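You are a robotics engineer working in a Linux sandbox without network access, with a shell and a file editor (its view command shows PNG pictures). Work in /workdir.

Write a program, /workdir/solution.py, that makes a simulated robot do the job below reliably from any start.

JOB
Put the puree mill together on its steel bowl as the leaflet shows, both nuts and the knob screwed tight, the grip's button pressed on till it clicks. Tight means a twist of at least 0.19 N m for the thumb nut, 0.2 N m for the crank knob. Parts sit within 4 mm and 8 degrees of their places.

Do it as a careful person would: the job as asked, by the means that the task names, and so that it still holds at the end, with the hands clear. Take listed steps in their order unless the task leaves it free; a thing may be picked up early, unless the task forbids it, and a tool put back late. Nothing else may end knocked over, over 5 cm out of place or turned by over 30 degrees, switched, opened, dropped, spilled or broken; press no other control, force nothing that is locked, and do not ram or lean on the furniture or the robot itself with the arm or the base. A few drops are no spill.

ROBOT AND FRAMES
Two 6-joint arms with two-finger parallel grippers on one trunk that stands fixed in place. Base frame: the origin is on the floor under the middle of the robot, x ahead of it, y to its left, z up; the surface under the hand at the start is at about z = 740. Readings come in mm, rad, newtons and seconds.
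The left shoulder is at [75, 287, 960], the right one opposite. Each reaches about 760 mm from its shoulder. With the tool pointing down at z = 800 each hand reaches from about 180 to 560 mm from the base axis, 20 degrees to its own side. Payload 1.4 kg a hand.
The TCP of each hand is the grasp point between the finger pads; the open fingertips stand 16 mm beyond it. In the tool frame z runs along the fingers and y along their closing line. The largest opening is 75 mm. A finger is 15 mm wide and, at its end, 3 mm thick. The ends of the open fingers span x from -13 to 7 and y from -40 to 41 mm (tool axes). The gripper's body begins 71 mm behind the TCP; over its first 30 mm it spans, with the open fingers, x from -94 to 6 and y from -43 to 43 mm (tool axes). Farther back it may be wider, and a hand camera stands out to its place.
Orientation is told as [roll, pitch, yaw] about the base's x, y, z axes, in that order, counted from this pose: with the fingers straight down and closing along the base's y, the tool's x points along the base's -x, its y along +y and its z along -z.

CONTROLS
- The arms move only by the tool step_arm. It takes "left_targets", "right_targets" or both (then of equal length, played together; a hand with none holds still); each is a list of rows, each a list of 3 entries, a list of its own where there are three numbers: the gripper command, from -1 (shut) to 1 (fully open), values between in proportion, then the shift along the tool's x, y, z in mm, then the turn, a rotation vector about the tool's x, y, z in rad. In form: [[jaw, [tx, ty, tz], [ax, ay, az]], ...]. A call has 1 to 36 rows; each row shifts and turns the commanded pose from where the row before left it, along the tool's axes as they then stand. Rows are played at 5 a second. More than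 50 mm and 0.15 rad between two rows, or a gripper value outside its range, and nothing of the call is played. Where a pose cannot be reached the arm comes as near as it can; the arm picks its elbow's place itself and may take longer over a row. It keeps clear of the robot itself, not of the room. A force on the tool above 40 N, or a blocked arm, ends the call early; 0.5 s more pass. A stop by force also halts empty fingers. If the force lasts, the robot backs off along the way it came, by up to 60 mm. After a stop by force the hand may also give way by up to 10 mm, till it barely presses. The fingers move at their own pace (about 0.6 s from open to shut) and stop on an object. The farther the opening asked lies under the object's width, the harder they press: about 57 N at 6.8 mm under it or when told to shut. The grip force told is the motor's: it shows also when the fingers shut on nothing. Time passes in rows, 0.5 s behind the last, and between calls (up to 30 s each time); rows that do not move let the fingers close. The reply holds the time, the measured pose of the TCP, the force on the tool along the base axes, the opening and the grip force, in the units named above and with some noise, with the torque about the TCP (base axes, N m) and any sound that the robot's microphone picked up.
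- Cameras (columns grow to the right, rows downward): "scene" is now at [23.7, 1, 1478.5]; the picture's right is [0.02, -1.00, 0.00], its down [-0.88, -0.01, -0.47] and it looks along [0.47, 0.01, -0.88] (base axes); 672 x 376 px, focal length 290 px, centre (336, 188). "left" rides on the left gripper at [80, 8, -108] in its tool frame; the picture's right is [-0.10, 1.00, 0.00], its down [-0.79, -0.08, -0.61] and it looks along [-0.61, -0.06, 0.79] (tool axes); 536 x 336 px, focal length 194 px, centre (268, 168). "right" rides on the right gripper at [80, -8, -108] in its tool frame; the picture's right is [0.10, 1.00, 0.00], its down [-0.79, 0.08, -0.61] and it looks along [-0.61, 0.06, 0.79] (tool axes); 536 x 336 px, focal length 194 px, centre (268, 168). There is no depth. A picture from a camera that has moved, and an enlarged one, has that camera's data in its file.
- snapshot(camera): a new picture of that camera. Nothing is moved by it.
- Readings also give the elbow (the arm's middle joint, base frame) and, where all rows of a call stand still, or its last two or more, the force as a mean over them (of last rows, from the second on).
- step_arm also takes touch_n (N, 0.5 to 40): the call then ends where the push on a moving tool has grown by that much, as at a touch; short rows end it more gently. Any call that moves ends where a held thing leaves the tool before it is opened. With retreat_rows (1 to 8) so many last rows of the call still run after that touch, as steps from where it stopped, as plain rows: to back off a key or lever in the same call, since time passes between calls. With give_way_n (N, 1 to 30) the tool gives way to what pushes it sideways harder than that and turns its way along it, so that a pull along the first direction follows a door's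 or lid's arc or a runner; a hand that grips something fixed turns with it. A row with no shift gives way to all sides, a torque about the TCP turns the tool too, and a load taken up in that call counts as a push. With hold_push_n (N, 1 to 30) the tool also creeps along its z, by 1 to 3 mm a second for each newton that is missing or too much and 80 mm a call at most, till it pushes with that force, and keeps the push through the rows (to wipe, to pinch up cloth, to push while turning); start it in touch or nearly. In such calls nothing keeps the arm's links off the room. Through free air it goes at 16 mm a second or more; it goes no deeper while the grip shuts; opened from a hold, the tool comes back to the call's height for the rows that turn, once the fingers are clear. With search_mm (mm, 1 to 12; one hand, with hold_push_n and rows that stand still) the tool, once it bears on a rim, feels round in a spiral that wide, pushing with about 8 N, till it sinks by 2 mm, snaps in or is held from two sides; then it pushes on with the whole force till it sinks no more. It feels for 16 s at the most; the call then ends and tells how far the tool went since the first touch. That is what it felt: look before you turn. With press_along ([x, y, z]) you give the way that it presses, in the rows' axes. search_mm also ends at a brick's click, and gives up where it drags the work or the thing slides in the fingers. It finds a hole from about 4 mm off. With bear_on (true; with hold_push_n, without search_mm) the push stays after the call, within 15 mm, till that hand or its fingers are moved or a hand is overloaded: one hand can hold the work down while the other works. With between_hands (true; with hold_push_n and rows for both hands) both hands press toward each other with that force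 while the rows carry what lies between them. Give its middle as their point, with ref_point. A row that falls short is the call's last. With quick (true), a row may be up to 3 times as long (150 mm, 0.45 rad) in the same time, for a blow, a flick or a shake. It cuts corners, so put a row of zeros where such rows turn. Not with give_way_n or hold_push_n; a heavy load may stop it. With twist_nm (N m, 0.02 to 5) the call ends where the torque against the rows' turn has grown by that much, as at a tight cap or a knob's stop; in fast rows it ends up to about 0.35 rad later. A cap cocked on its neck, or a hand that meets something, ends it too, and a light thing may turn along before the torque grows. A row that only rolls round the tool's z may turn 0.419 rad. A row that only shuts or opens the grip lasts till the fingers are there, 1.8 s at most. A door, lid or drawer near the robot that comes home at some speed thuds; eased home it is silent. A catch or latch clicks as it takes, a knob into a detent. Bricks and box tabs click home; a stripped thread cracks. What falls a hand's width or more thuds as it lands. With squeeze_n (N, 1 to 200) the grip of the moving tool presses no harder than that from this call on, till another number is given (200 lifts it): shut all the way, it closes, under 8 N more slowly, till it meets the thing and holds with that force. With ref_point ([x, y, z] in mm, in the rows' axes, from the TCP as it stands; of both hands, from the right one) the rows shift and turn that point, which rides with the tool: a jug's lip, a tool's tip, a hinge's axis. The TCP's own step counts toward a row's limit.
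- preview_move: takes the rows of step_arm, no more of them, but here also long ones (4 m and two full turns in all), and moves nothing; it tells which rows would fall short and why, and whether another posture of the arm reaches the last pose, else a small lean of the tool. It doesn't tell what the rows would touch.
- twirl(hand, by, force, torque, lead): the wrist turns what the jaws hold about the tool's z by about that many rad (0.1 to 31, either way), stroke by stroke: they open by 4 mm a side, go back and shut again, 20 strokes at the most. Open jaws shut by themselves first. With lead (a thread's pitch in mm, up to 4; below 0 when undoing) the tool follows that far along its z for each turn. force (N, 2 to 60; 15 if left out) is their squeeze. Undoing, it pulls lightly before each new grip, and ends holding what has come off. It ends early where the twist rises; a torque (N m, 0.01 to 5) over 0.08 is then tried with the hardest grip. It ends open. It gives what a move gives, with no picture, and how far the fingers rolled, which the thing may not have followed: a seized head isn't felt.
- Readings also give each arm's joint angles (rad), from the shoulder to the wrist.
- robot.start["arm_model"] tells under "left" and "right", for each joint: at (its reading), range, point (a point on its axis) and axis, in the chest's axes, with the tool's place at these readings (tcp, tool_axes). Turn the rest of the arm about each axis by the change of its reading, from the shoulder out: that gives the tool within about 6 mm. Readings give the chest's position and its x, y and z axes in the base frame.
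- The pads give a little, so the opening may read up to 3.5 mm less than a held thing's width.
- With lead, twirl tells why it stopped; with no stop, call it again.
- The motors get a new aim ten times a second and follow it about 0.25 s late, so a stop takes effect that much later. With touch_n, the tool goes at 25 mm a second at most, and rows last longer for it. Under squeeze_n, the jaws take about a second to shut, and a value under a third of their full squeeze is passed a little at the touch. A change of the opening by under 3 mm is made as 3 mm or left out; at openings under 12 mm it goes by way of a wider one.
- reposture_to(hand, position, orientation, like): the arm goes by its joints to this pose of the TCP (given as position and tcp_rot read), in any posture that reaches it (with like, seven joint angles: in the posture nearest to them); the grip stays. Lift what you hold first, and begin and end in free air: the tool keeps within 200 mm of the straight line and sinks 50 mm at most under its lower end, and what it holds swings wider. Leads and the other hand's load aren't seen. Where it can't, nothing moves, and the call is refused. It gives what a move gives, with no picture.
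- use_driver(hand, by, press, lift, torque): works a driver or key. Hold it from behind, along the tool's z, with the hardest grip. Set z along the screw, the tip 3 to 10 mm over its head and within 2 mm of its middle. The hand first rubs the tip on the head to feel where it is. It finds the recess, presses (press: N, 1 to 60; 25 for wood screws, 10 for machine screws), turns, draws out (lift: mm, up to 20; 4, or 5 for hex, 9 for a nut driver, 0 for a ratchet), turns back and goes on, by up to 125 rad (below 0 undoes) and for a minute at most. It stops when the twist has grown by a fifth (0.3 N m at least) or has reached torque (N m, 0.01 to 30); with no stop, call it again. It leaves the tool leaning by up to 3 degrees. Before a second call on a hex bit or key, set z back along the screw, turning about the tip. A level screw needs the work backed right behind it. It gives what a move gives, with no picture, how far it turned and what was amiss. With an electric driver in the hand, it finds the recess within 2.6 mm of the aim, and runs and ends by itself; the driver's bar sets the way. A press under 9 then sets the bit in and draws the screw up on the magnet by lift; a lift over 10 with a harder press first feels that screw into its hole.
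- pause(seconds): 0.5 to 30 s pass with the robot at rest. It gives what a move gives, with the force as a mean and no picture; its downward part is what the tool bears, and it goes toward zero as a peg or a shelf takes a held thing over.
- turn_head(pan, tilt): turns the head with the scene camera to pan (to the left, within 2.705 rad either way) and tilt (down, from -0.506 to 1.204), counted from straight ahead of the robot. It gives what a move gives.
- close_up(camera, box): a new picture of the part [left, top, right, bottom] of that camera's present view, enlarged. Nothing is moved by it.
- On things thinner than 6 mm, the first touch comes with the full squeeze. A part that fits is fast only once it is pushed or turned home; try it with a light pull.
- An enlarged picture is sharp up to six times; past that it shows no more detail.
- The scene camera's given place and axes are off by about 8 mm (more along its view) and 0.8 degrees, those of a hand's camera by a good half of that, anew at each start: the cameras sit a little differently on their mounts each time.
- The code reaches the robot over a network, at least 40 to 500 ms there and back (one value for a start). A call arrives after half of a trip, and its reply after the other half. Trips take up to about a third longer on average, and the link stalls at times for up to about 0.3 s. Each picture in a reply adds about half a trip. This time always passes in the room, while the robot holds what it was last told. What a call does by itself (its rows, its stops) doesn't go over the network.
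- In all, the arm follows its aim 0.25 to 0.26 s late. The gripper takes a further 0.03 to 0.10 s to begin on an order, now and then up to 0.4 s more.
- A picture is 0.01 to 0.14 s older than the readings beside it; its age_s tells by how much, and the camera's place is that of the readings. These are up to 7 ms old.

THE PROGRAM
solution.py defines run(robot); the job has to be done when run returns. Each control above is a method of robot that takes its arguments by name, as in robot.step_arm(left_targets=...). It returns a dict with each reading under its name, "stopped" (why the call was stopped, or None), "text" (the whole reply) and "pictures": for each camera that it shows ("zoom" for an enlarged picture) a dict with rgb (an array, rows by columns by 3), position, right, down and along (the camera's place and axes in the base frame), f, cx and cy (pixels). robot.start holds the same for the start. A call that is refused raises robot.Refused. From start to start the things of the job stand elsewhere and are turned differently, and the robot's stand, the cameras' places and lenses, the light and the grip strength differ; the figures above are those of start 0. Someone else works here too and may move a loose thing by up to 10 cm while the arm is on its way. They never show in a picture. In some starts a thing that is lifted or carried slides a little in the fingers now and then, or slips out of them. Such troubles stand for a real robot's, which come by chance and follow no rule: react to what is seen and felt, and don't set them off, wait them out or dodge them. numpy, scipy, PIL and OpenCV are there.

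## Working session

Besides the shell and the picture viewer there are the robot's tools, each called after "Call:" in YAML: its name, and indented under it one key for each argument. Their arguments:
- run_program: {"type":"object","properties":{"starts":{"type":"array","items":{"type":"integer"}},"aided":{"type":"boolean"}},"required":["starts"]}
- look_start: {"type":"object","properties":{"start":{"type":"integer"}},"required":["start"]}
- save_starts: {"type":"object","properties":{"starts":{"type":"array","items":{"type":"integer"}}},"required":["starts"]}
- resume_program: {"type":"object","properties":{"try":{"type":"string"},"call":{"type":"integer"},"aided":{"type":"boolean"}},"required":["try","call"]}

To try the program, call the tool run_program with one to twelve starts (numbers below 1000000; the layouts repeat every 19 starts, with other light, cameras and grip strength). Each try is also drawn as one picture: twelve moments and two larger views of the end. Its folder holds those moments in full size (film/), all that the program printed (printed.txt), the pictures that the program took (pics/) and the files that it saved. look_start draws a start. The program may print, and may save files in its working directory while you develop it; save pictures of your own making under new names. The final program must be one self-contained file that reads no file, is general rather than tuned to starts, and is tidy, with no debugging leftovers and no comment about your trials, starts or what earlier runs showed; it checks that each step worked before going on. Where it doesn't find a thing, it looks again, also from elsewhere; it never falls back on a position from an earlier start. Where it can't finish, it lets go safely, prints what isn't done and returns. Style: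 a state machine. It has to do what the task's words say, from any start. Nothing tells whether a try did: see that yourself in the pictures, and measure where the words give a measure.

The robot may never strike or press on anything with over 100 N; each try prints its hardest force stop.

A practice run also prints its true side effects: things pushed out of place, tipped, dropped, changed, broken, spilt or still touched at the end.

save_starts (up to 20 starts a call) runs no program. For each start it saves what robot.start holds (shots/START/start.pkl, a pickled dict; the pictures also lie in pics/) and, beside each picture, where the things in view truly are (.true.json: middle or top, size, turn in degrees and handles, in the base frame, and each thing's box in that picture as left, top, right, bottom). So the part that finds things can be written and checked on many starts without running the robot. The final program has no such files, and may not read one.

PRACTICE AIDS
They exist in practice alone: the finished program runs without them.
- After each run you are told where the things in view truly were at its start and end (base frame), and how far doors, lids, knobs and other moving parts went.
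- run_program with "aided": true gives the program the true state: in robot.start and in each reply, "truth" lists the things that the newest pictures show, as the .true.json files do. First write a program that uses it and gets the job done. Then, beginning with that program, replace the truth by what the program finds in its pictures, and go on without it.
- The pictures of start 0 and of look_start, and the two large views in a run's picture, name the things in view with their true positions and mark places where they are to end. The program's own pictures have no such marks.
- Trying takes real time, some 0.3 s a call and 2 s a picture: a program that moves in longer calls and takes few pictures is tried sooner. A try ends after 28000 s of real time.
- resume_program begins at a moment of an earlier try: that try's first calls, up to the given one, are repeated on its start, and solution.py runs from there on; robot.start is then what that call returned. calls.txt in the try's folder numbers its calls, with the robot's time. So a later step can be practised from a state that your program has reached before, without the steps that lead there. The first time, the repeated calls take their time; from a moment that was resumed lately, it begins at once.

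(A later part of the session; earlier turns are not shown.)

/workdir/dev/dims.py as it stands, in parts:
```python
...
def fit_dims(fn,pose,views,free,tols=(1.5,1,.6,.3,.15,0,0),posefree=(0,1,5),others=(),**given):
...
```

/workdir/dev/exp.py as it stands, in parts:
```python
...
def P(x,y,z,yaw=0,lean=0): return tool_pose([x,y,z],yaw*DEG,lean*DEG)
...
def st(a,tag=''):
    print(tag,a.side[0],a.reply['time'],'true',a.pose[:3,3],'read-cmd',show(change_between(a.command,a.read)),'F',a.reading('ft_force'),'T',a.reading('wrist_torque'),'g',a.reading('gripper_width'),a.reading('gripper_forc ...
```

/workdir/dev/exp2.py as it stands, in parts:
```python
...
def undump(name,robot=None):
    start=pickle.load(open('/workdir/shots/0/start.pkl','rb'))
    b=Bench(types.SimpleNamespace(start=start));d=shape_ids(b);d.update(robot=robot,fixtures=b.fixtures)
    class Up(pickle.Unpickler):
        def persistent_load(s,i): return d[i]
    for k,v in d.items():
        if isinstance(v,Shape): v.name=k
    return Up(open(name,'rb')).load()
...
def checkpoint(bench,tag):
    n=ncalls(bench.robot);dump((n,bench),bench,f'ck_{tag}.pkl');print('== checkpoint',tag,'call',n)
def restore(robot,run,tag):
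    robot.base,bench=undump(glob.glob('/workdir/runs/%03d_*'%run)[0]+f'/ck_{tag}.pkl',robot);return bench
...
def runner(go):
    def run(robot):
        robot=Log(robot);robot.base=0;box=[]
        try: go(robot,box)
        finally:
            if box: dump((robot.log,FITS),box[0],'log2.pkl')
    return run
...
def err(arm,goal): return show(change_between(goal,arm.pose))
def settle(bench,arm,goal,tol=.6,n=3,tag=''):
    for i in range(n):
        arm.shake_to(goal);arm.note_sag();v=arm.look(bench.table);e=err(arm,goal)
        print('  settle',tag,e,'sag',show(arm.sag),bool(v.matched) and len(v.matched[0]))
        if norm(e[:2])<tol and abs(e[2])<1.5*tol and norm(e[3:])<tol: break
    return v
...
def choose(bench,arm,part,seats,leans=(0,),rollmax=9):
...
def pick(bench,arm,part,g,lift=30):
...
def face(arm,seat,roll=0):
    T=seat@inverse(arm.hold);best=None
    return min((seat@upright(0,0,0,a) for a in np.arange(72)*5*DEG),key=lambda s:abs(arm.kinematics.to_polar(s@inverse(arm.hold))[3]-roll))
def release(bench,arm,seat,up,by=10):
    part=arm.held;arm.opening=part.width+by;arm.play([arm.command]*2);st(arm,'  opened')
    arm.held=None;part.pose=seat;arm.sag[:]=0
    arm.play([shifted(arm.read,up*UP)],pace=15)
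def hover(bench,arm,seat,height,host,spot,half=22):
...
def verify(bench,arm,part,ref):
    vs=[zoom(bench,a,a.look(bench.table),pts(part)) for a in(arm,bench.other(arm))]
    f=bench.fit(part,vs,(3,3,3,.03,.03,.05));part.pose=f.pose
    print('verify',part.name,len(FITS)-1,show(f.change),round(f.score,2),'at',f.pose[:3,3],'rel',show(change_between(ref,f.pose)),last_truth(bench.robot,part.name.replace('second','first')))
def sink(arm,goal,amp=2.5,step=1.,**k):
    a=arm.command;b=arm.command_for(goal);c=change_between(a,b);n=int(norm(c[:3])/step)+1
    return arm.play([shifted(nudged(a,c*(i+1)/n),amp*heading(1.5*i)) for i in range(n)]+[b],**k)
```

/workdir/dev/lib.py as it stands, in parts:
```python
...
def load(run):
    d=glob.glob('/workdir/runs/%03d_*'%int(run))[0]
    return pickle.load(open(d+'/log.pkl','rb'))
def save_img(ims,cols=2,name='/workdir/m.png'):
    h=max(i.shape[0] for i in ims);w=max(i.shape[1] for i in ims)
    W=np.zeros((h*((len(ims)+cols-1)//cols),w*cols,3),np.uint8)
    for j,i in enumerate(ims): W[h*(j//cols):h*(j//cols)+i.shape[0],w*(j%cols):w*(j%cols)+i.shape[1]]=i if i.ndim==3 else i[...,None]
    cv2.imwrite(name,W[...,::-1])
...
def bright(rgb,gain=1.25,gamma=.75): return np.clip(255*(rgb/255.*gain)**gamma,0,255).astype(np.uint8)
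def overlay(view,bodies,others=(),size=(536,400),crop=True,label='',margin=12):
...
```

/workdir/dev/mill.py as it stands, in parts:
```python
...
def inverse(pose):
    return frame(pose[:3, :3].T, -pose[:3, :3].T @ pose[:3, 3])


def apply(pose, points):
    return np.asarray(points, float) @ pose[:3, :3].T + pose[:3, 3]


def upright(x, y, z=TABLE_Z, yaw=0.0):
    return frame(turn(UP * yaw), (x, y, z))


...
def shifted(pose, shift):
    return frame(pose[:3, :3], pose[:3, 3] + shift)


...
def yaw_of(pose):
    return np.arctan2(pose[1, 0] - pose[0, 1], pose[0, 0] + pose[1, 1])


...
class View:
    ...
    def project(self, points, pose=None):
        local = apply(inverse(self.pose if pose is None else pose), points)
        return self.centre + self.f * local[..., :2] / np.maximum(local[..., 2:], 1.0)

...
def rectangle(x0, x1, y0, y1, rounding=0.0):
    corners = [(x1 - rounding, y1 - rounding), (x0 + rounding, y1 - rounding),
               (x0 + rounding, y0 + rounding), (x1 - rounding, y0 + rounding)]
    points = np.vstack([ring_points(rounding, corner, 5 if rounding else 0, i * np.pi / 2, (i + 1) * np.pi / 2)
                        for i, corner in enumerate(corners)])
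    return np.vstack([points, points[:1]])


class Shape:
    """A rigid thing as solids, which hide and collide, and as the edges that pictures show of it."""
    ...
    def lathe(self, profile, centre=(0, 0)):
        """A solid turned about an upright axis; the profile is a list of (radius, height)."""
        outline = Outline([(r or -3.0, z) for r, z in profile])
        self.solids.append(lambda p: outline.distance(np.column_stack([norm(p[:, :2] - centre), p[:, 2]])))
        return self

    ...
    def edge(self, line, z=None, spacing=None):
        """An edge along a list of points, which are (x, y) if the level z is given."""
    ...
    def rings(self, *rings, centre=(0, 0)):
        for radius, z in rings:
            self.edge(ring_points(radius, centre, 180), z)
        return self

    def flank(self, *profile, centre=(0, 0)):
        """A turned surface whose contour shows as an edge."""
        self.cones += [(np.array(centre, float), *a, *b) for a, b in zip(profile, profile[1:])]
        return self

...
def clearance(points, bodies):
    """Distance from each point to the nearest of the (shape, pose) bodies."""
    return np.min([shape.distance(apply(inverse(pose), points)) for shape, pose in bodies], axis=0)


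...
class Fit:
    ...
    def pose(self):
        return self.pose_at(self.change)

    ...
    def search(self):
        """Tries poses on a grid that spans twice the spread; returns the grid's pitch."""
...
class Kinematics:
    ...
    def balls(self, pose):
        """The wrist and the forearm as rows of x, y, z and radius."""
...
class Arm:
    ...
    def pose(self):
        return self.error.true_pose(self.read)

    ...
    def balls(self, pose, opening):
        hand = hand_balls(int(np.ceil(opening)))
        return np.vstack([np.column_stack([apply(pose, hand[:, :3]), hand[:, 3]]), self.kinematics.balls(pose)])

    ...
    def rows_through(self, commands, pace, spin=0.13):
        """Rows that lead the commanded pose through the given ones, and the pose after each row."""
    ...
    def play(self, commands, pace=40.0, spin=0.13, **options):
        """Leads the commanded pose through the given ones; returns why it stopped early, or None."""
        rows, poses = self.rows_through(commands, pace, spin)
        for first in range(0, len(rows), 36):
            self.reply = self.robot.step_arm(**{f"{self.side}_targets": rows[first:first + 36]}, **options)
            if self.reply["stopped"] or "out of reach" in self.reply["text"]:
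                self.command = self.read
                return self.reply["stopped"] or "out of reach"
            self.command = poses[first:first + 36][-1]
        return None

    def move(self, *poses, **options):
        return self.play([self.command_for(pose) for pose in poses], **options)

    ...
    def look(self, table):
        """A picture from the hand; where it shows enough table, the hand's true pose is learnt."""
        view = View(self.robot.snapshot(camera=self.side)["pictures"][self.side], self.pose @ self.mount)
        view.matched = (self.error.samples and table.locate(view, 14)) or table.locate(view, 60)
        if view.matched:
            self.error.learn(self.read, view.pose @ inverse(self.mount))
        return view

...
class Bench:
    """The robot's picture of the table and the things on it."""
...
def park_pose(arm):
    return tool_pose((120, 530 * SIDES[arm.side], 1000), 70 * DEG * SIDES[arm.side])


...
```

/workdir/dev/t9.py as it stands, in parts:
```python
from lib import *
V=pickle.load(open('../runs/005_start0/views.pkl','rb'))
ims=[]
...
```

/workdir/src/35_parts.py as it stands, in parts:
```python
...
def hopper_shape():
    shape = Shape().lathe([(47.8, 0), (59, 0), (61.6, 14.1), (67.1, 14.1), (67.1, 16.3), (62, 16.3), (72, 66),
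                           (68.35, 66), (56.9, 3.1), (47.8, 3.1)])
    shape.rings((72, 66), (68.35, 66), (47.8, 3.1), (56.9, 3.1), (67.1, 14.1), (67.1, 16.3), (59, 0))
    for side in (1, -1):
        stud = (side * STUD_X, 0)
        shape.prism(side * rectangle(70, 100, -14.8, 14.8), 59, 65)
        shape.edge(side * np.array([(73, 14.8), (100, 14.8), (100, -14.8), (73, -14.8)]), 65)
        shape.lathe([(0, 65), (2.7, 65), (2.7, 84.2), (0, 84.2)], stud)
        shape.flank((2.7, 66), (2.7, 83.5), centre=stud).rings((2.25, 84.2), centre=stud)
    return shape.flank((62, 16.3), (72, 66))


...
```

View /workdir/m.png

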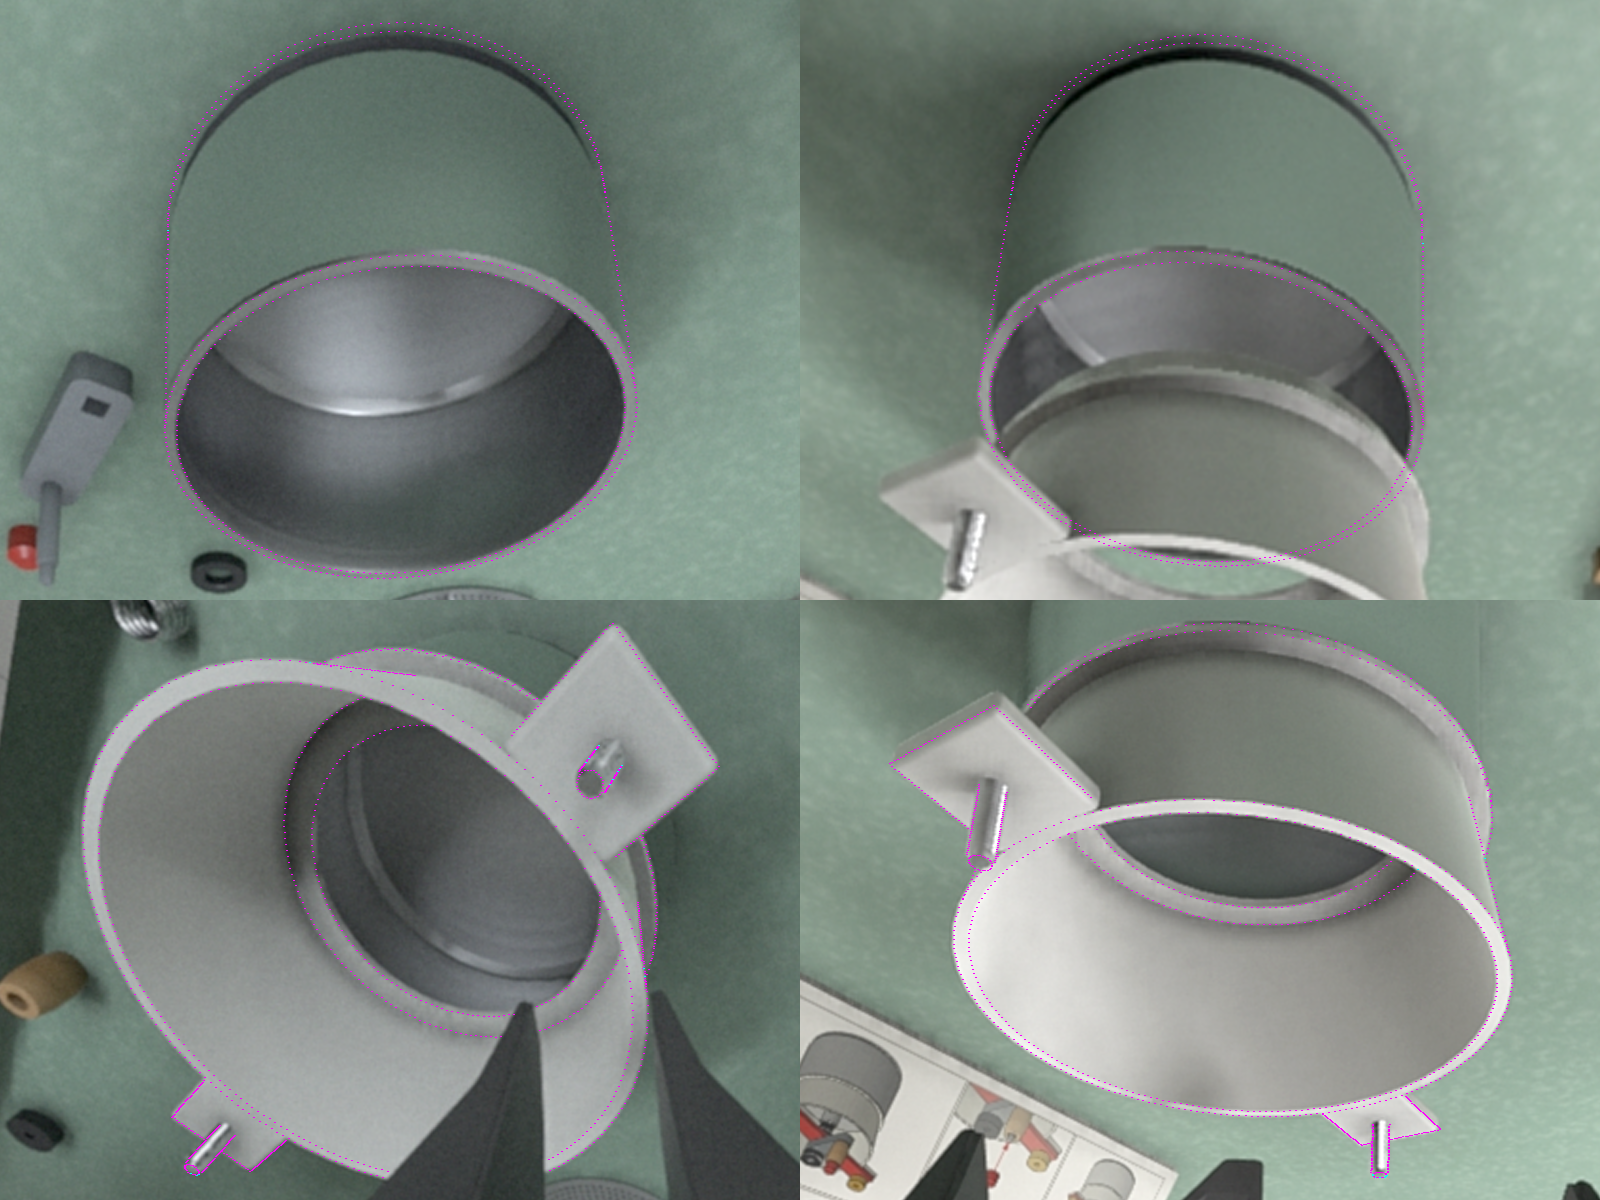

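```bash
cd /workdir/dev; cat > t11.py <<'E'
from exp2 import *
import dims
log,F=undump('../runs/007_start0/log2.pkl')
def bowl(ro=66,ri=63,h=74,foot=6,rf=62,rb=60,zb=3):
    return Shape().lathe([(0,0),(rf,0),(ro,foot),(ro,h),(ri,h),(ri,6),(rb,zb),(0,zb)]).rings((ro,h),(ri,h),(ro,foot),(rf,0),(rb,zb)).flank((ro,foot),(ro,h))
ims=[]
for v,P_ in((F[27][0].views[1],upright(352.8,7.6)),(F[26][0].views[0],F[26][0].pose)):
    s,p=dims.fit_dims(bowl,P_,[v],'ro ri foot rf rb zb'.split(),posefree=(0,1))
    ims.append(overlay(v,[(s,p)],size=(600,450)))
save_img(ims)
E
python3 t11.py; cd ..; cat > solution.py <<'E'
import sys; sys.path.insert(0,'/workdir/dev')
from exp2 import *
def go(robot,box):
    b=restore(robot,7,'disc');box.append(b);L,R=b.arms;p=b.parts
    p['bowl'].pose=upright(356.3,8.3);p['hopper'].pose=upright(356.3,8.3,800,84*DEG)
    verify(b,R,p['hopper'],p['hopper'].pose)
    part=p['paddle'];S=upright(*p['disc'].pose[:2,3],740,yaw_of(p['hopper'].pose))
    g,seat=choose(b,R,part,[S@upright(0,0,66.5,a) for a in(0,np.pi)],(0,12));pick(b,R,part,g)
    seat=hover(b,R,seat,85,p['disc'],S[:3,3]+90*UP,40);T=seat@inverse(R.hold)
    settle(b,R,shifted(T,38*UP),.7,3);sink(R,shifted(T,-8*UP),step=2);st(R,'down');print(err(R,T));R.look(b.table);print(err(R,T))
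    release(b,R,seat,75);verify(b,R,part,seat)
    checkpoint(b,'paddle')
    for name,z in(('spring',37.8),('collar',52.3)):
        part=p[name];g,_=choose(b,R,part,None);pick(b,R,part,g)
        seat=face(R,p['paddle'].pose@upright(0,0,z))
        seat=hover(b,R,seat,96-z+18,p['paddle'],apply(p['paddle'].pose,[0,0,84]));T=seat@inverse(R.hold)
        settle(b,R,shifted(T,(90-z)*UP),.7,2);sink(R,shifted(T,-5*UP),step=2);st(R,'down');print(err(R,T));R.look(b.table);print(err(R,T))
        release(b,R,seat,75);verify(b,R,part,seat)
        checkpoint(b,name)
run=runner(go)
E
sed -i 's/(100, 14.8), (100, -14.8)/(100.6, 14.8), (100.6, -14.8)/; s/rectangle(70, 100, -14.8/rectangle(70, 100.6, -14.8/; s/84\.2/84/g' src/35_parts.py
```

```text
bowl [352.19   8.04 740.  ] 0.0 score 0.47 ro=64.98(0.07) ri=62.65(0.06) foot=4.57(0.17) rf=62.19(0.11) rb=58.49(0.51) zb=6.17(0.55)
bowl [409.59  16.34 740.  ] -110.0 score 0.64 ro=65.91(0.04) ri=62.98(0.04) foot=15.73(0.44) rf=62.00(1.00) rb=59.01(0.13) zb=4.83(0.28)
```

Call:
resume_program:
  try: "007_start0"
  call: 104
  aided: true

```text
start 0: the program crashed; ended at 254 s after 35 calls; force stops 0; side effects: none; picture: runs/008_start0/film.png
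truly, at the start (base frame, mm): mill bowl middle [409.0, 15.0, 777.0], turned -110.0 degrees; mill hopper middle [498.0, 348.0, 782.0], turned -159.0 degrees; sieve disc middle [540.0, -158.0, 757.0], turned 81.0 degrees; mill paddle middle [549.0, -321.0, 788.0], turned -41.0 degrees; mill spring middle [216.0, -21.0, 747.0], turned 135.0 degrees; thrust collar middle [404.0, -171.0, 743.0], turned 120.0 degrees; cross bar middle [261.0, 206.0, 757.0], turned -125.0 degrees; mill crank middle [310.0, -121.0, 767.0], turned -83.0 degrees; wooden grip middle [220.0, -223.0, 757.0], turned -119.0 degrees; thumb nut middle [387.0, 147.0, 747.0], turned -9.0 degrees; thumb nut middle [514.0, 171.0, 747.0], turned -157.0 degrees; crank knob middle [233.0, -377.0, 747.0], turned 168.0 degrees; grip button middle [325.0, -198.0, 747.0], turned -38.0 degrees; bar rest middle [261.0, 206.0, 747.0], turned -125.0 degrees
truly, at the end (base frame, mm): mill bowl middle [355.0, 6.0, 777.0], turned -111.0 degrees; mill hopper middle [355.0, 7.0, 842.0], turned 84.0 degrees; sieve disc middle [355.0, 7.0, 820.0], turned 107.0 degrees; mill paddle middle [354.0, 7.0, 854.0], turned 85.0 degrees; mill spring middle [216.0, -21.0, 747.0], turned 135.0 degrees; thrust collar middle [404.0, -171.0, 743.0], turned 120.0 degrees; cross bar middle [261.0, 206.0, 757.0], turned -125.0 degrees; mill crank middle [310.0, -121.0, 767.0], turned -83.0 degrees; wooden grip middle [220.0, -223.0, 757.0], turned -119.0 degrees; thumb nut middle [387.0, 147.0, 747.0], turned -9.0 degrees; thumb nut middle [514.0, 171.0, 747.0], turned -157.0 degrees; crank knob middle [233.0, -377.0, 747.0], turned 168.0 degrees; grip button middle [325.0, -198.0, 747.0], turned -38.0 degrees; bar rest middle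 [261.0, 206.0, 747.0], turned -125.0 degrees; leaflet middle [749.0, 81.0, 873.0], turned -92.0 degrees
.  ]
pick paddle fit 1 [ 0.08  0.09  0.   -0.    0.   -0.44] 0.53
  settle grasp [-3.57 -1.61  3.46  0.35 -0.38 -0.13] sag [ 0.02  1.48  0.56  0.24 -0.08  0.12] 585
  settle grasp [-0.48 -0.74 -1.02 -0.16  0.01  0.03] sag [-0.63  1.24 -0.43  0.08 -0.12  0.13] 538
  closed r 197.6 true [ 548.88 -318.78  802.08] read-cmd [-0.53  0.74 -0.23  0.14 -0.09  0.13] F [-0.3 -0.1  1.1] T [ 0.05 -0.02  0.01] g 10.9 56.8
  lifted r 202.4 true [ 547.53 -318.95  828.96] read-cmd [-2.37 -0.17 -4.17 -0.    0.6   0.13] F [-0.7  0.3 -0.5] T [-0.01  0.01  0.03] g 10.9 57.0
  held [0] 2 [ 0.69 -0.03 -1.72  0.07  0.1   0.04] 0.58 548
  held [1] 2 [ 0.03 -0.2  -1.35  0.34  0.25  0.18] 0.55 447
  held [0, 1] 2 [ 0.43  0.01 -1.52  0.07  0.08  0.04] 0.55 995
  host [0] 3 [-0.87 -0.43 -0.  ] [-0.  0. -0.] 0.89 31
  host [1] 3 [0.15 0.26 0.  ] [-0.02  0.    0.  ] 0.59 209
  host [0, 1] 3 [-0.01  0.35  0.13] [-0.01  0.01  0.  ] 0.6 242
  settle  [-1.02 -1.76 -1.81 -0.5  -0.09 -0.01] sag [-2.36 -3.6  -6.48 -1.    0.23  0.01] 154
  settle  [ 0.12  0.51  2.95  0.36 -0.16 -0.12] sag [-2.05 -3.18 -3.7  -0.72  0.09 -0.14] 164
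  settle  [-1.   -0.36 -2.41 -0.2   0.5   0.18] sag [-3.63 -3.07 -5.85 -0.89  0.47  0.1 ] 159
down r 249.2 true [354.56   7.32 867.63] read-cmd [-4.58 -3.24  1.54 -0.46  0.37  0.14] F [5.9 5.3 0.4] T [-0.03  0.09 -0.01] g 10.9 57.3
[-0.95 -0.18 -0.5   0.42 -0.11  0.05]
[-0.78 -0.49 -0.4   0.37 -0.11  0.08]
  opened r 250.8 true [355.77   6.2  867.11] read-cmd [-3.58 -4.04  0.94 -0.51  0.4   0.02] F [-0.2  0.8  0.9] T [-0.06  0.05 -0.02] g 21.8 0.1
verify paddle 4 [-0.13  0.66 -0.46 -0.15  0.22  0.26] 0.63 at [355.64   8.55 806.17] rel [-0.67 -0.06 -0.46 -0.23 -0.12  0.26] [('mill paddle', [354.0, 7.0, 854.0], 85.0, 0, [806.0, 902.0])]
== checkpoint paddle call 139
Traceback (most recent call last):
  File "/workdir/dev/exp2.py", line 53, in run
    try: go(robot,box)
         ~~^^^^^^^^^^^
  File "solution.py", line 14, in go
    part=p[name];g,_=choose(b,R,part,None);pick(b,R,part,g)
                     ~~~~~~^^^^^^^^^^^^^^^
  File "/workdir/dev/exp2.py", line 91, in choose
    print('choose',part.name,round(best[0],1),arm.kinematics.to_polar(part.pose@best[1]))
                                   ~~~~^^^
TypeError: 'NoneType' object is not subscriptable
```

```bash
cd /workdir; cat > solution.py <<'E'
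import sys; sys.path.insert(0,'/workdir/dev')
from exp2 import *
def preview(robot,arm,poses):
    rows,_=arm.rows_through(poses,1e9,1e9)
    return robot.preview_move(**{arm.side+'_targets':rows})
def go(robot,box):
    b=Bench(robot);box.append(b);L,R=b.arms
    L.move(P(260,400,1000),park_pose(L))
    for y in(-20,-300):
      for lean in(-24,-12,0,20):
        for yaw in range(-60 if y>-100 else -105,151 if y>-100 else 106,15):
            r=preview(robot,R,[P(330,y,900,yaw,lean)]+[P(x,y,760,yaw,lean) for x in range(310,169,-5)])
            print(y,lean,yaw,round(r['wall'],2),repr(r['text'])[:420],list(r) if yaw==0 and lean==0 else '')
run=runner(go)
E
```

```text
(no output)
```

Call:
run_program:
  starts: [0]
  aided: true

```text
start 0: the program ran to its end; ended at 17 s after 121 calls; force stops 0; side effects: none; picture: runs/009_start0/film.png
truly, at the start (base frame, mm): mill bowl middle [409.0, 15.0, 777.0], turned -110.0 degrees; mill hopper middle [498.0, 348.0, 782.0], turned -159.0 degrees; sieve disc middle [540.0, -158.0, 757.0], turned 81.0 degrees; mill paddle middle [549.0, -321.0, 788.0], turned -41.0 degrees; mill spring middle [216.0, -21.0, 747.0], turned 135.0 degrees; thrust collar middle [404.0, -171.0, 743.0], turned 120.0 degrees; cross bar middle [261.0, 206.0, 757.0], turned -125.0 degrees; mill crank middle [310.0, -121.0, 767.0], turned -83.0 degrees; wooden grip middle [220.0, -223.0, 757.0], turned -119.0 degrees; thumb nut middle [387.0, 147.0, 747.0], turned -9.0 degrees; thumb nut middle [514.0, 171.0, 747.0], turned -157.0 degrees; crank knob middle [233.0, -377.0, 747.0], turned 168.0 degrees; grip button middle [325.0, -198.0, 747.0], turned -38.0 degrees; bar rest middle [261.0, 206.0, 747.0], turned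 -125.0 degrees
truly, at the end (base frame, mm): mill bowl middle [409.0, 15.0, 777.0], turned -110.0 degrees; mill hopper middle [498.0, 348.0, 782.0], turned -159.0 degrees; sieve disc middle [540.0, -158.0, 757.0], turned 81.0 degrees; mill paddle middle [549.0, -321.0, 788.0], turned -41.0 degrees; mill spring middle [216.0, -21.0, 747.0], turned 135.0 degrees; thrust collar middle [404.0, -171.0, 743.0], turned 120.0 degrees; cross bar middle [261.0, 206.0, 757.0], turned -125.0 degrees; mill crank middle [310.0, -121.0, 767.0], turned -83.0 degrees; wooden grip middle [220.0, -223.0, 757.0], turned -119.0 degrees; thumb nut middle [387.0, 147.0, 747.0], turned -9.0 degrees; thumb nut middle [514.0, 171.0, 747.0], turned -157.0 degrees; crank knob middle [233.0, -377.0, 747.0], turned 168.0 degrees; grip button middle [325.0, -198.0, 747.0], turned -38.0 degrees; bar rest middle [261.0, 206.0, 747.0], turned -125.0 degrees
-300 20 -30 0.28 "right hand would fall short: row 7, 8, 9, 10, 11, 12, 13, 14, 15, 16, 17, 18, 19, 20, 21, 22, 23, 24, 25, 26, 27, 28, 29, 30 (row 7: the arm would meet the robot's body; short by 7.0 mm and 0.0 rad; no clear posture reaches the last pose from here)" 
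-300 20 -15 0.28 "right hand would fall short: row 5, 6, 7, 8, 9, 10, 11, 12, 13, 14, 15, 16, 17, 18, 19, 20, 21, 22, 23, 24, 25, 26, 27, 28, 29, 30 (row 5: the arm would meet the robot's body; short by 5.0 mm and 0.0 rad; no clear posture reaches the last pose from here)" 
-300 20 0 0.28 "right hand would fall short: row 5, 6, 7, 8, 9, 10, 11, 12, 13, 14, 15, 16, 17, 18, 19, 20, 21, 22, 23, 24, 25, 26, 27, 28, 29, 30 (row 5: the arm would meet the robot's body; short by 7.0 mm and 0.0 rad; no clear posture reaches the last pose from here)" 
-300 20 15 0.29 "right hand would fall short: row 6, 7, 8, 9, 10, 11, 12, 13, 14, 15, 16, 17, 18, 19, 20, 21, 22, 23, 24, 25, 26, 27, 28, 29, 30 (row 6: the arm would meet the robot's body; short by 7.0 mm and 0.0 rad; no clear posture reaches the last pose from here)" 
-300 20 30 0.27 "right hand would fall short: row 8, 9, 10, 11, 12, 13, 14, 15, 16, 17, 18, 19, 20, 21, 22, 23, 24, 25, 26, 27, 28, 29, 30 (row 8: the arm would meet the robot's body; short by 4.0 mm and 0.0 rad; no clear posture reaches the last pose from here)" 
-300 20 45 0.23 "right hand would fall short: row 13, 14, 15, 16, 17, 18, 19, 20, 21, 22, 23, 24, 25, 26, 27, 28, 29, 30 (row 13: the arm would meet the robot's body; short by 6.0 mm and 0.0 rad; no clear posture reaches the last pose from here)" 
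-300 20 60 0.2 "right hand would fall short: row 19, 20, 21, 22, 23, 24, 25, 26, 27, 28, 29, 30 (row 19: the arm would meet the robot's body; short by 6.0 mm and 0.0 rad; no clear posture reaches the last pose from here)" 
-300 20 75 0.19 "right hand would fall short: row 19, 20, 21, 22, 23, 24, 25, 26, 27, 28, 29, 30 (row 19: the arm would meet the robot's body; short by 6.0 mm and 0.0 rad; no clear posture reaches the last pose from here)" 
-300 20 90 0.2 "right hand would fall short: row 20, 21, 22, 23, 24, 25, 26, 27, 28, 29, 30 (row 20: the arm would meet the robot's body; short by 7.0 mm and 0.0 rad; no clear posture reaches the last pose from here)" 
-300 20 105 0.22 "right hand would fall short: row 17, 18, 19, 20, 21, 22, 23, 24, 25, 26, 27, 28, 29, 30 (row 17: the arm would meet the robot's body; short by 6.0 mm and 0.0 rad; no clear posture reaches the last pose from here)"
```

```bash
cd /workdir/dev; cat > t11.py <<'E'
from exp2 import *
import re
start=pickle.load(open('/workdir/shots/0/start.pkl','rb'))
b=Bench(types.SimpleNamespace(start=start));R=b.arms[1]
for l in open('../runs/009_start0/printed.txt'):
    y,lean,yaw=map(int,l.split()[:3])
    m=re.search(r'\(row (\d+): (.*?); short by ([\d.]+)',l)
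    if not m: print(y,lean,yaw,l[12:90].strip());continue
    x=310-5*(int(m[1])-2)+float(m[3]);T=P(x,y,760,yaw,lean);B=R.balls(T,75);c=clearance(B[:,:3],b.fixtures)-B[:,3];i=c.argmin()
    print(y,lean,yaw,x,m[2][-12:],round(c[i],1),apply(inverse(T),B[i,:3]).round(),'cam',apply(T,[80,-8,-108])[[0,2]].round())
E
python3 t11.py
```

```text
-20 -24 -60 208.0 robot's body -15.0 [  6. -70. -52.] cam [186. 891.]
-20 -24 -45 195.0 robot's body -16.1 [  88.    0. -119.] cam [169. 891.]
-20 -24 -30 184.0 robot's body -18.5 [  88.    0. -119.] cam [155. 891.]
-20 -24 -15 0.12 'every row is in reach'
-20 -24 0 346.0 he shoulder) 120.8 [  88.    0. -119.] cam [317. 891.]
-20 -24 15 364.0 he shoulder) 139.9 [  88.    0. -119.] cam [338. 891.]
-20 -24 30 373.0 he shoulder) 152.1 [  88.    0. -119.] cam [352. 891.]
-20 -24 45 378.0 he shoulder) 162.1 [  88.    0. -119.] cam [363. 891.]
-20 -24 60 380.0 he shoulder) 157.0 [  6.  70. -52.] cam [372. 891.]
-20 -24 75 378.0 he shoulder) 144.2 [  6.  71. -52.] cam [378. 891.]
-20 -24 90 376.0 he shoulder) 95.8 [ 164.  141. -209.] cam [384. 891.]
-20 -24 105 351.0 he shoulder) 83.0 [-96.  70. -64.] cam [366. 891.]
-20 -24 120 265.0 robot's body -23.0 [-96.  70. -64.] cam [287. 891.]
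-20 -24 135 275.0 robot's body -25.9 [-96.  70. -64.] cam [301. 891.]
-20 -24 150 282.0 robot's body -22.3 [-96.  70. -64.] cam [311. 891.]
-20 -12 -60 213.0 robot's body -15.0 [  6. -70. -52.] cam [178. 882.]
-20 -12 -45 203.0 robot's body -28.3 [  88.    0. -119.] cam [158. 882.]
-20 -12 -30 189.0 robot's body -28.3 [  88.    0. -119.] cam [137. 882.]
-20 -12 -15 176.0 robot's body -28.3 [  88.   -0. -119.] cam [120. 882.]
-20 -12 0 12 'every row is in reach'
-20 -12 15 176.0 robot's body -28.3 [  88.    0. -119.] cam [124. 882.]
-20 -12 30 189.0 robot's body -28.3 [  88.    0. -119.] cam [145. 882.]
-20 -12 45 319.0 he shoulder) 82.1 [  88.    0. -119.] cam [285. 882.]
-20 -12 60 214.0 robot's body -14.3 [  6.  70. -52.] cam [193. 882.]
-20 -12 75 222.0 robot's body -14.4 [  6.  70. -64.] cam [215. 882.]
-20 -12 90 227.0 robot's body -13.6 [-96.  70. -64.] cam [235. 882.]
-20 -12 105 250.0 robot's body -15.8 [-96.  70. -64.] cam [272. 882.]
-20 -12 120 270.0 robot's body -15.1 [-96.  70. -64.] cam [305. 882.]
-20 -12 135 282.0 robot's body -13.6 [-96.  70. -64.] cam [327. 882.]
-20 -12 150 286.0 robot's body -12.2 [-96.  70. -64.] cam [338. 882.]
-20 0 -60 219.0 robot's body -17.9 [  88.    0. -119.] cam [172. 868.]
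-20 0 -45 210.0 robot's body -44.0 [  88.    0. -119.] cam [148. 868.]
-20 0 -30 199.0 robot's body -44.0 [  88.    0. -119.] cam [126. 868.]
-20 0 -15 184.0 robot's body -44.0 [  88.    0. -119.] cam [105. 868.]
-20 0 0 'every row is in reach' ['stopped', 'text', 'every row is in reach', 'truth',
-20 0 15 185.0 robot's body -44.0 [  88.    0. -119.] cam [110. 868.]
-20 0 30 201.0 robot's body -44.0 [  88.    0. -119.] cam [136. 868.]
-20 0 45 212.0 robot's body -43.8 [  88.    0. -119.] cam [161. 868.]
-20 0 60 220.0 robot's body -17.2 [  88.   -0. -119.] cam [187. 868.]
-20 0 75 226.0 robot's body -13.6 [  6.  71. -64.] cam [213. 868.]
-20 0 90 227.0 robot's body -13.6 [-96.  70. -64.] cam [235. 868.]
-20 0 105 248.0 robot's body -15.1 [-96.  70. -64.] cam [276. 868.]
-20 0 120 263.0 robot's body -16.5 [-96.  70. -64.] cam [310. 868.]
-20 0 135 273.0 robot's body -15.1 [-96.  70. -64.] cam [335. 868.]
-20 0 150 275.0 robot's body -13.6 [-96.  70. -64.] cam [348. 868.]
-20 20 -60 256.0 he shoulder) 0.8 [  88.    0. -119.] cam [193. 834.]
-20 20 -45 273.0 robot's body -7.7 [  88.    0. -119.] cam [188. 834.]
-20 20 -30 292.0 robot's body -8.3 [  88.    0. -119.] cam [191. 834.]
-20 20 -15 300.0 robot's body -12.7 [  88.    0. -119.] cam [190. 834.]
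-20 20 0 302.0 robot's body -14.9 [  88.    0. -119.] cam [190. 834.]
-20 20 15 297.0 robot's body -15.7 [  88.   -0. -119.] cam [191. 834.]
-20 20 30 284.0 robot's body -16.3 [  88.   -0. -119.] cam [191. 834.]
-20 20 45 261.0 robot's body -19.4 [  88.    0. -119.] cam [187. 834.]
-20 20 60 231.0 robot's body -23.7 [  88.   -0. -119.] cam [182. 834.]
-20 20 75 231.0 robot's body -14.4 [  6.  71. -64.] cam [210. 834.]
-20 20 90 227.0 robot's body -13.6 [-96.  70. -64.] cam [235. 834.]
-20 20 105 241.0 robot's body -15.1 [-96.  70. -64.] cam [278. 834.]
-20 20 120 251.0 robot's body -15.8 [-96.  70. -52.] cam [314. 834.]
-20 20 135 254.0 robot's body -16.5 [-96.  70. -52.] cam [339. 834.]
-20 20 150 255.0 robot's body -12.2 [-96.  70. -52.] cam [356. 834.]
-300 -24 -105 246.0 robot's body -21.6 [-96. -71. -64.] cam [246. 891.]
-300 -24 -90 226.0 robot's body -15.1 [-86. -70. -64.] cam [218. 891.]
-300 -24 -75 218.0 robot's body -15.8 [  6. -71. -52.] cam [203. 891.]
-300 -24 -60 208.0 robot's body -15.0 [  6. -70. -52.] cam [186. 891.]
-300 -24 -45 195.0 robot's body -16.1 [  88.   -0. -119.] cam [169. 891.]
-300 -24 -30 184.0 robot's body -18.5 [  88.    0. -119.] cam [155. 891.]
-300 -24 -15 0.12 'every row is in reach'
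-300 -24 0 .13 'every row is in reach'
-300 -24 15 0.11 'every row is in reach'
-300 -24 30 184.0 robot's body -18.5 [  88.    0. -119.] cam [163. 891.]
-300 -24 45 195.0 robot's body -16.1 [  88.    0. -119.] cam [180. 891.]
-300 -24 60 209.0 robot's body -13.6 [  6.  70. -52.] cam [201. 891.]
-300 -24 75 219.0 robot's body -14.4 [  6.  70. -64.] cam [219. 891.]
-300 -24 90 226.0 robot's body -15.1 [-96.  71. -64.] cam [234. 891.]
-300 -24 105 248.0 robot's body -20.1 [-96.  70. -64.] cam [263. 891.]
-300 -12 -105 250.0 robot's body -15.8 [-96. -70. -64.] cam [257. 882.]
-300 -12 -90 226.0 robot's body -15.1 [-96. -70. -64.] cam [218. 882.]
-300 -12 -75 221.0 robot's body -15.8 [  6. -71. -64.] cam [199. 882.]
-300 -12 -60 213.0 robot's body -15.0 [  6. -70. -52.] cam [178. 882.]
-300 -12 -45 203.0 robot's body -28.3 [  88.   -0. -119.] cam [158. 882.]
-300 -12 -30 189.0 robot's body -28.3 [  88.    0. -119.] cam [137. 882.]
-300 -12 -15 177.0 robot's body -28.3 [  88.   -0. -119.] cam [121. 882.]
-300 -12 0 175.0 robot's body -28.3 [  88.    0. -119.] cam [119. 882.]
-300 -12 15 177.0 robot's body -28.3 [  88.    0. -119.] cam [125. 882.]
-300 -12 30 189.0 robot's body -28.3 [  88.    0. -119.] cam [145. 882.]
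-300 -12 45 204.0 robot's body -28.3 [  88.    0. -119.] cam [170. 882.]
-300 -12 60 214.0 robot's body -14.3 [  6.  70. -52.] cam [193. 882.]
-300 -12 75 222.0 robot's body -14.4 [  6.  70. -64.] cam [215. 882.]
-300 -12 90 227.0 robot's body -13.6 [-96.  71. -64.] cam [235. 882.]
-300 -12 105 250.0 robot's body -15.8 [-96.  71. -64.] cam [272. 882.]
-300 0 -105 248.0 robot's body -15.1 [-96. -70. -64.] cam [261. 868.]
-300 0 -90 226.0 robot's body -15.1 [-96. -70. -64.] cam [218. 868.]
-300 0 -75 225.0 robot's body -15.1 [  6. -70. -64.] cam [197. 868.]
-300 0 -60 219.0 robot's body -17.9 [  88.    0. -119.] cam [172. 868.]
-300 0 -45 210.0 robot's body -44.0 [  88.    0. -119.] cam [148. 868.]
-300 0 -30 199.0 robot's body -44.0 [  88.    0. -119.] cam [126. 868.]
-300 0 -15 203.0 robot's body -44.0 [  88.   -0. -119.] cam [124. 868.]
-300 0 0 205.0 robot's body -44.0 [  88.    0. -119.] cam [125. 868.]
-300 0 15 201.0 robot's body -44.0 [  88.    0. -119.] cam [126. 868.]
-300 0 30 201.0 robot's body -44.0 [  88.    0. -119.] cam [136. 868.]
-300 0 45 212.0 robot's body -43.8 [  88.    0. -119.] cam [161. 868.]
-300 0 60 220.0 robot's body -17.2 [  88.    0. -119.] cam [187. 868.]
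-300 0 75 226.0 robot's body -13.6 [  6.  71. -64.] cam [213. 868.]
-300 0 90 227.0 robot's body -13.6 [-96.  71. -64.] cam [235. 868.]
-300 0 105 248.0 robot's body -15.1 [-96.  70. -64.] cam [276. 868.]
-300 20 -105 241.0 robot's body -15.1 [-96. -70. -64.] cam [262. 834.]
-300 20 -90 226.0 robot's body -15.1 [-96. -70. -64.] cam [218. 834.]
-300 20 -75 231.0 robot's body -14.4 [  6. -71. -64.] cam [194. 834.]
-300 20 -60 249.0 robot's body -6.2 [  88.    0. -119.] cam [186. 834.]
-300 20 -45 273.0 robot's body -7.7 [  88.    0. -119.] cam [188. 834.]
-300 20 -30 292.0 robot's body -8.3 [  88.    0. -119.] cam [191. 834.]
-300 20 -15 300.0 robot's body -12.7 [  88.    0. -119.] cam [190. 834.]
-300 20 0 302.0 robot's body -14.9 [  88.    0. -119.] cam [190. 834.]
-300 20 15 297.0 robot's body -15.7 [  88.    0. -119.] cam [191. 834.]
-300 20 30 284.0 robot's body -16.3 [  88.    0. -119.] cam [191. 834.]
-300 20 45 261.0 robot's body -19.4 [  88.    0. -119.] cam [187. 834.]
-300 20 60 231.0 robot's body -23.7 [  88.   -0. -119.] cam [182. 834.]
-300 20 75 231.0 robot's body -14.4 [  6.  70. -64.] cam [210. 834.]
-300 20 90 227.0 robot's body -13.6 [-96.  71. -64.] cam [235. 834.]
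-300 20 105 241.0 robot's body -15.1 [-96.  70. -64.] cam [278. 834.]
```

```bash
cd /workdir/dev; cat > t11.py <<'E'
from exp2 import *
V=pickle.load(open('../runs/005_start0/views.pkl','rb'))
n,b=undump('../runs/007_start0/ck_map.pkl')
vs=[b.scene]+[v for n,v in V if n[0]=='grip'][:1]+[v for n,v in V if n[0]=='own'][-1:]+[v for n,v in V if n[0]=='gripz'][:1]
ims=[]
for v in vs:
    im=cv2.resize(bright(v.rgb,1.6,.55),None,fx=1.4,fy=1.4)
    for z,c in((830,(255,0,0)),(860,(0,0,255)),(740,(255,255,0))):
        s=Shape().edge(rectangle(-200,150,-420,420),z,spacing=10)
        for q in v.project(s.points[(s.points-v.pose[:3,3])@v.pose[:3,2]>20])*1.4: cv2.circle(im,tuple(int(a) for a in q),1,c,-1)
    ims.append(im)
save_img(ims)
E
python3 t11.py
```

```text
(no output)
```

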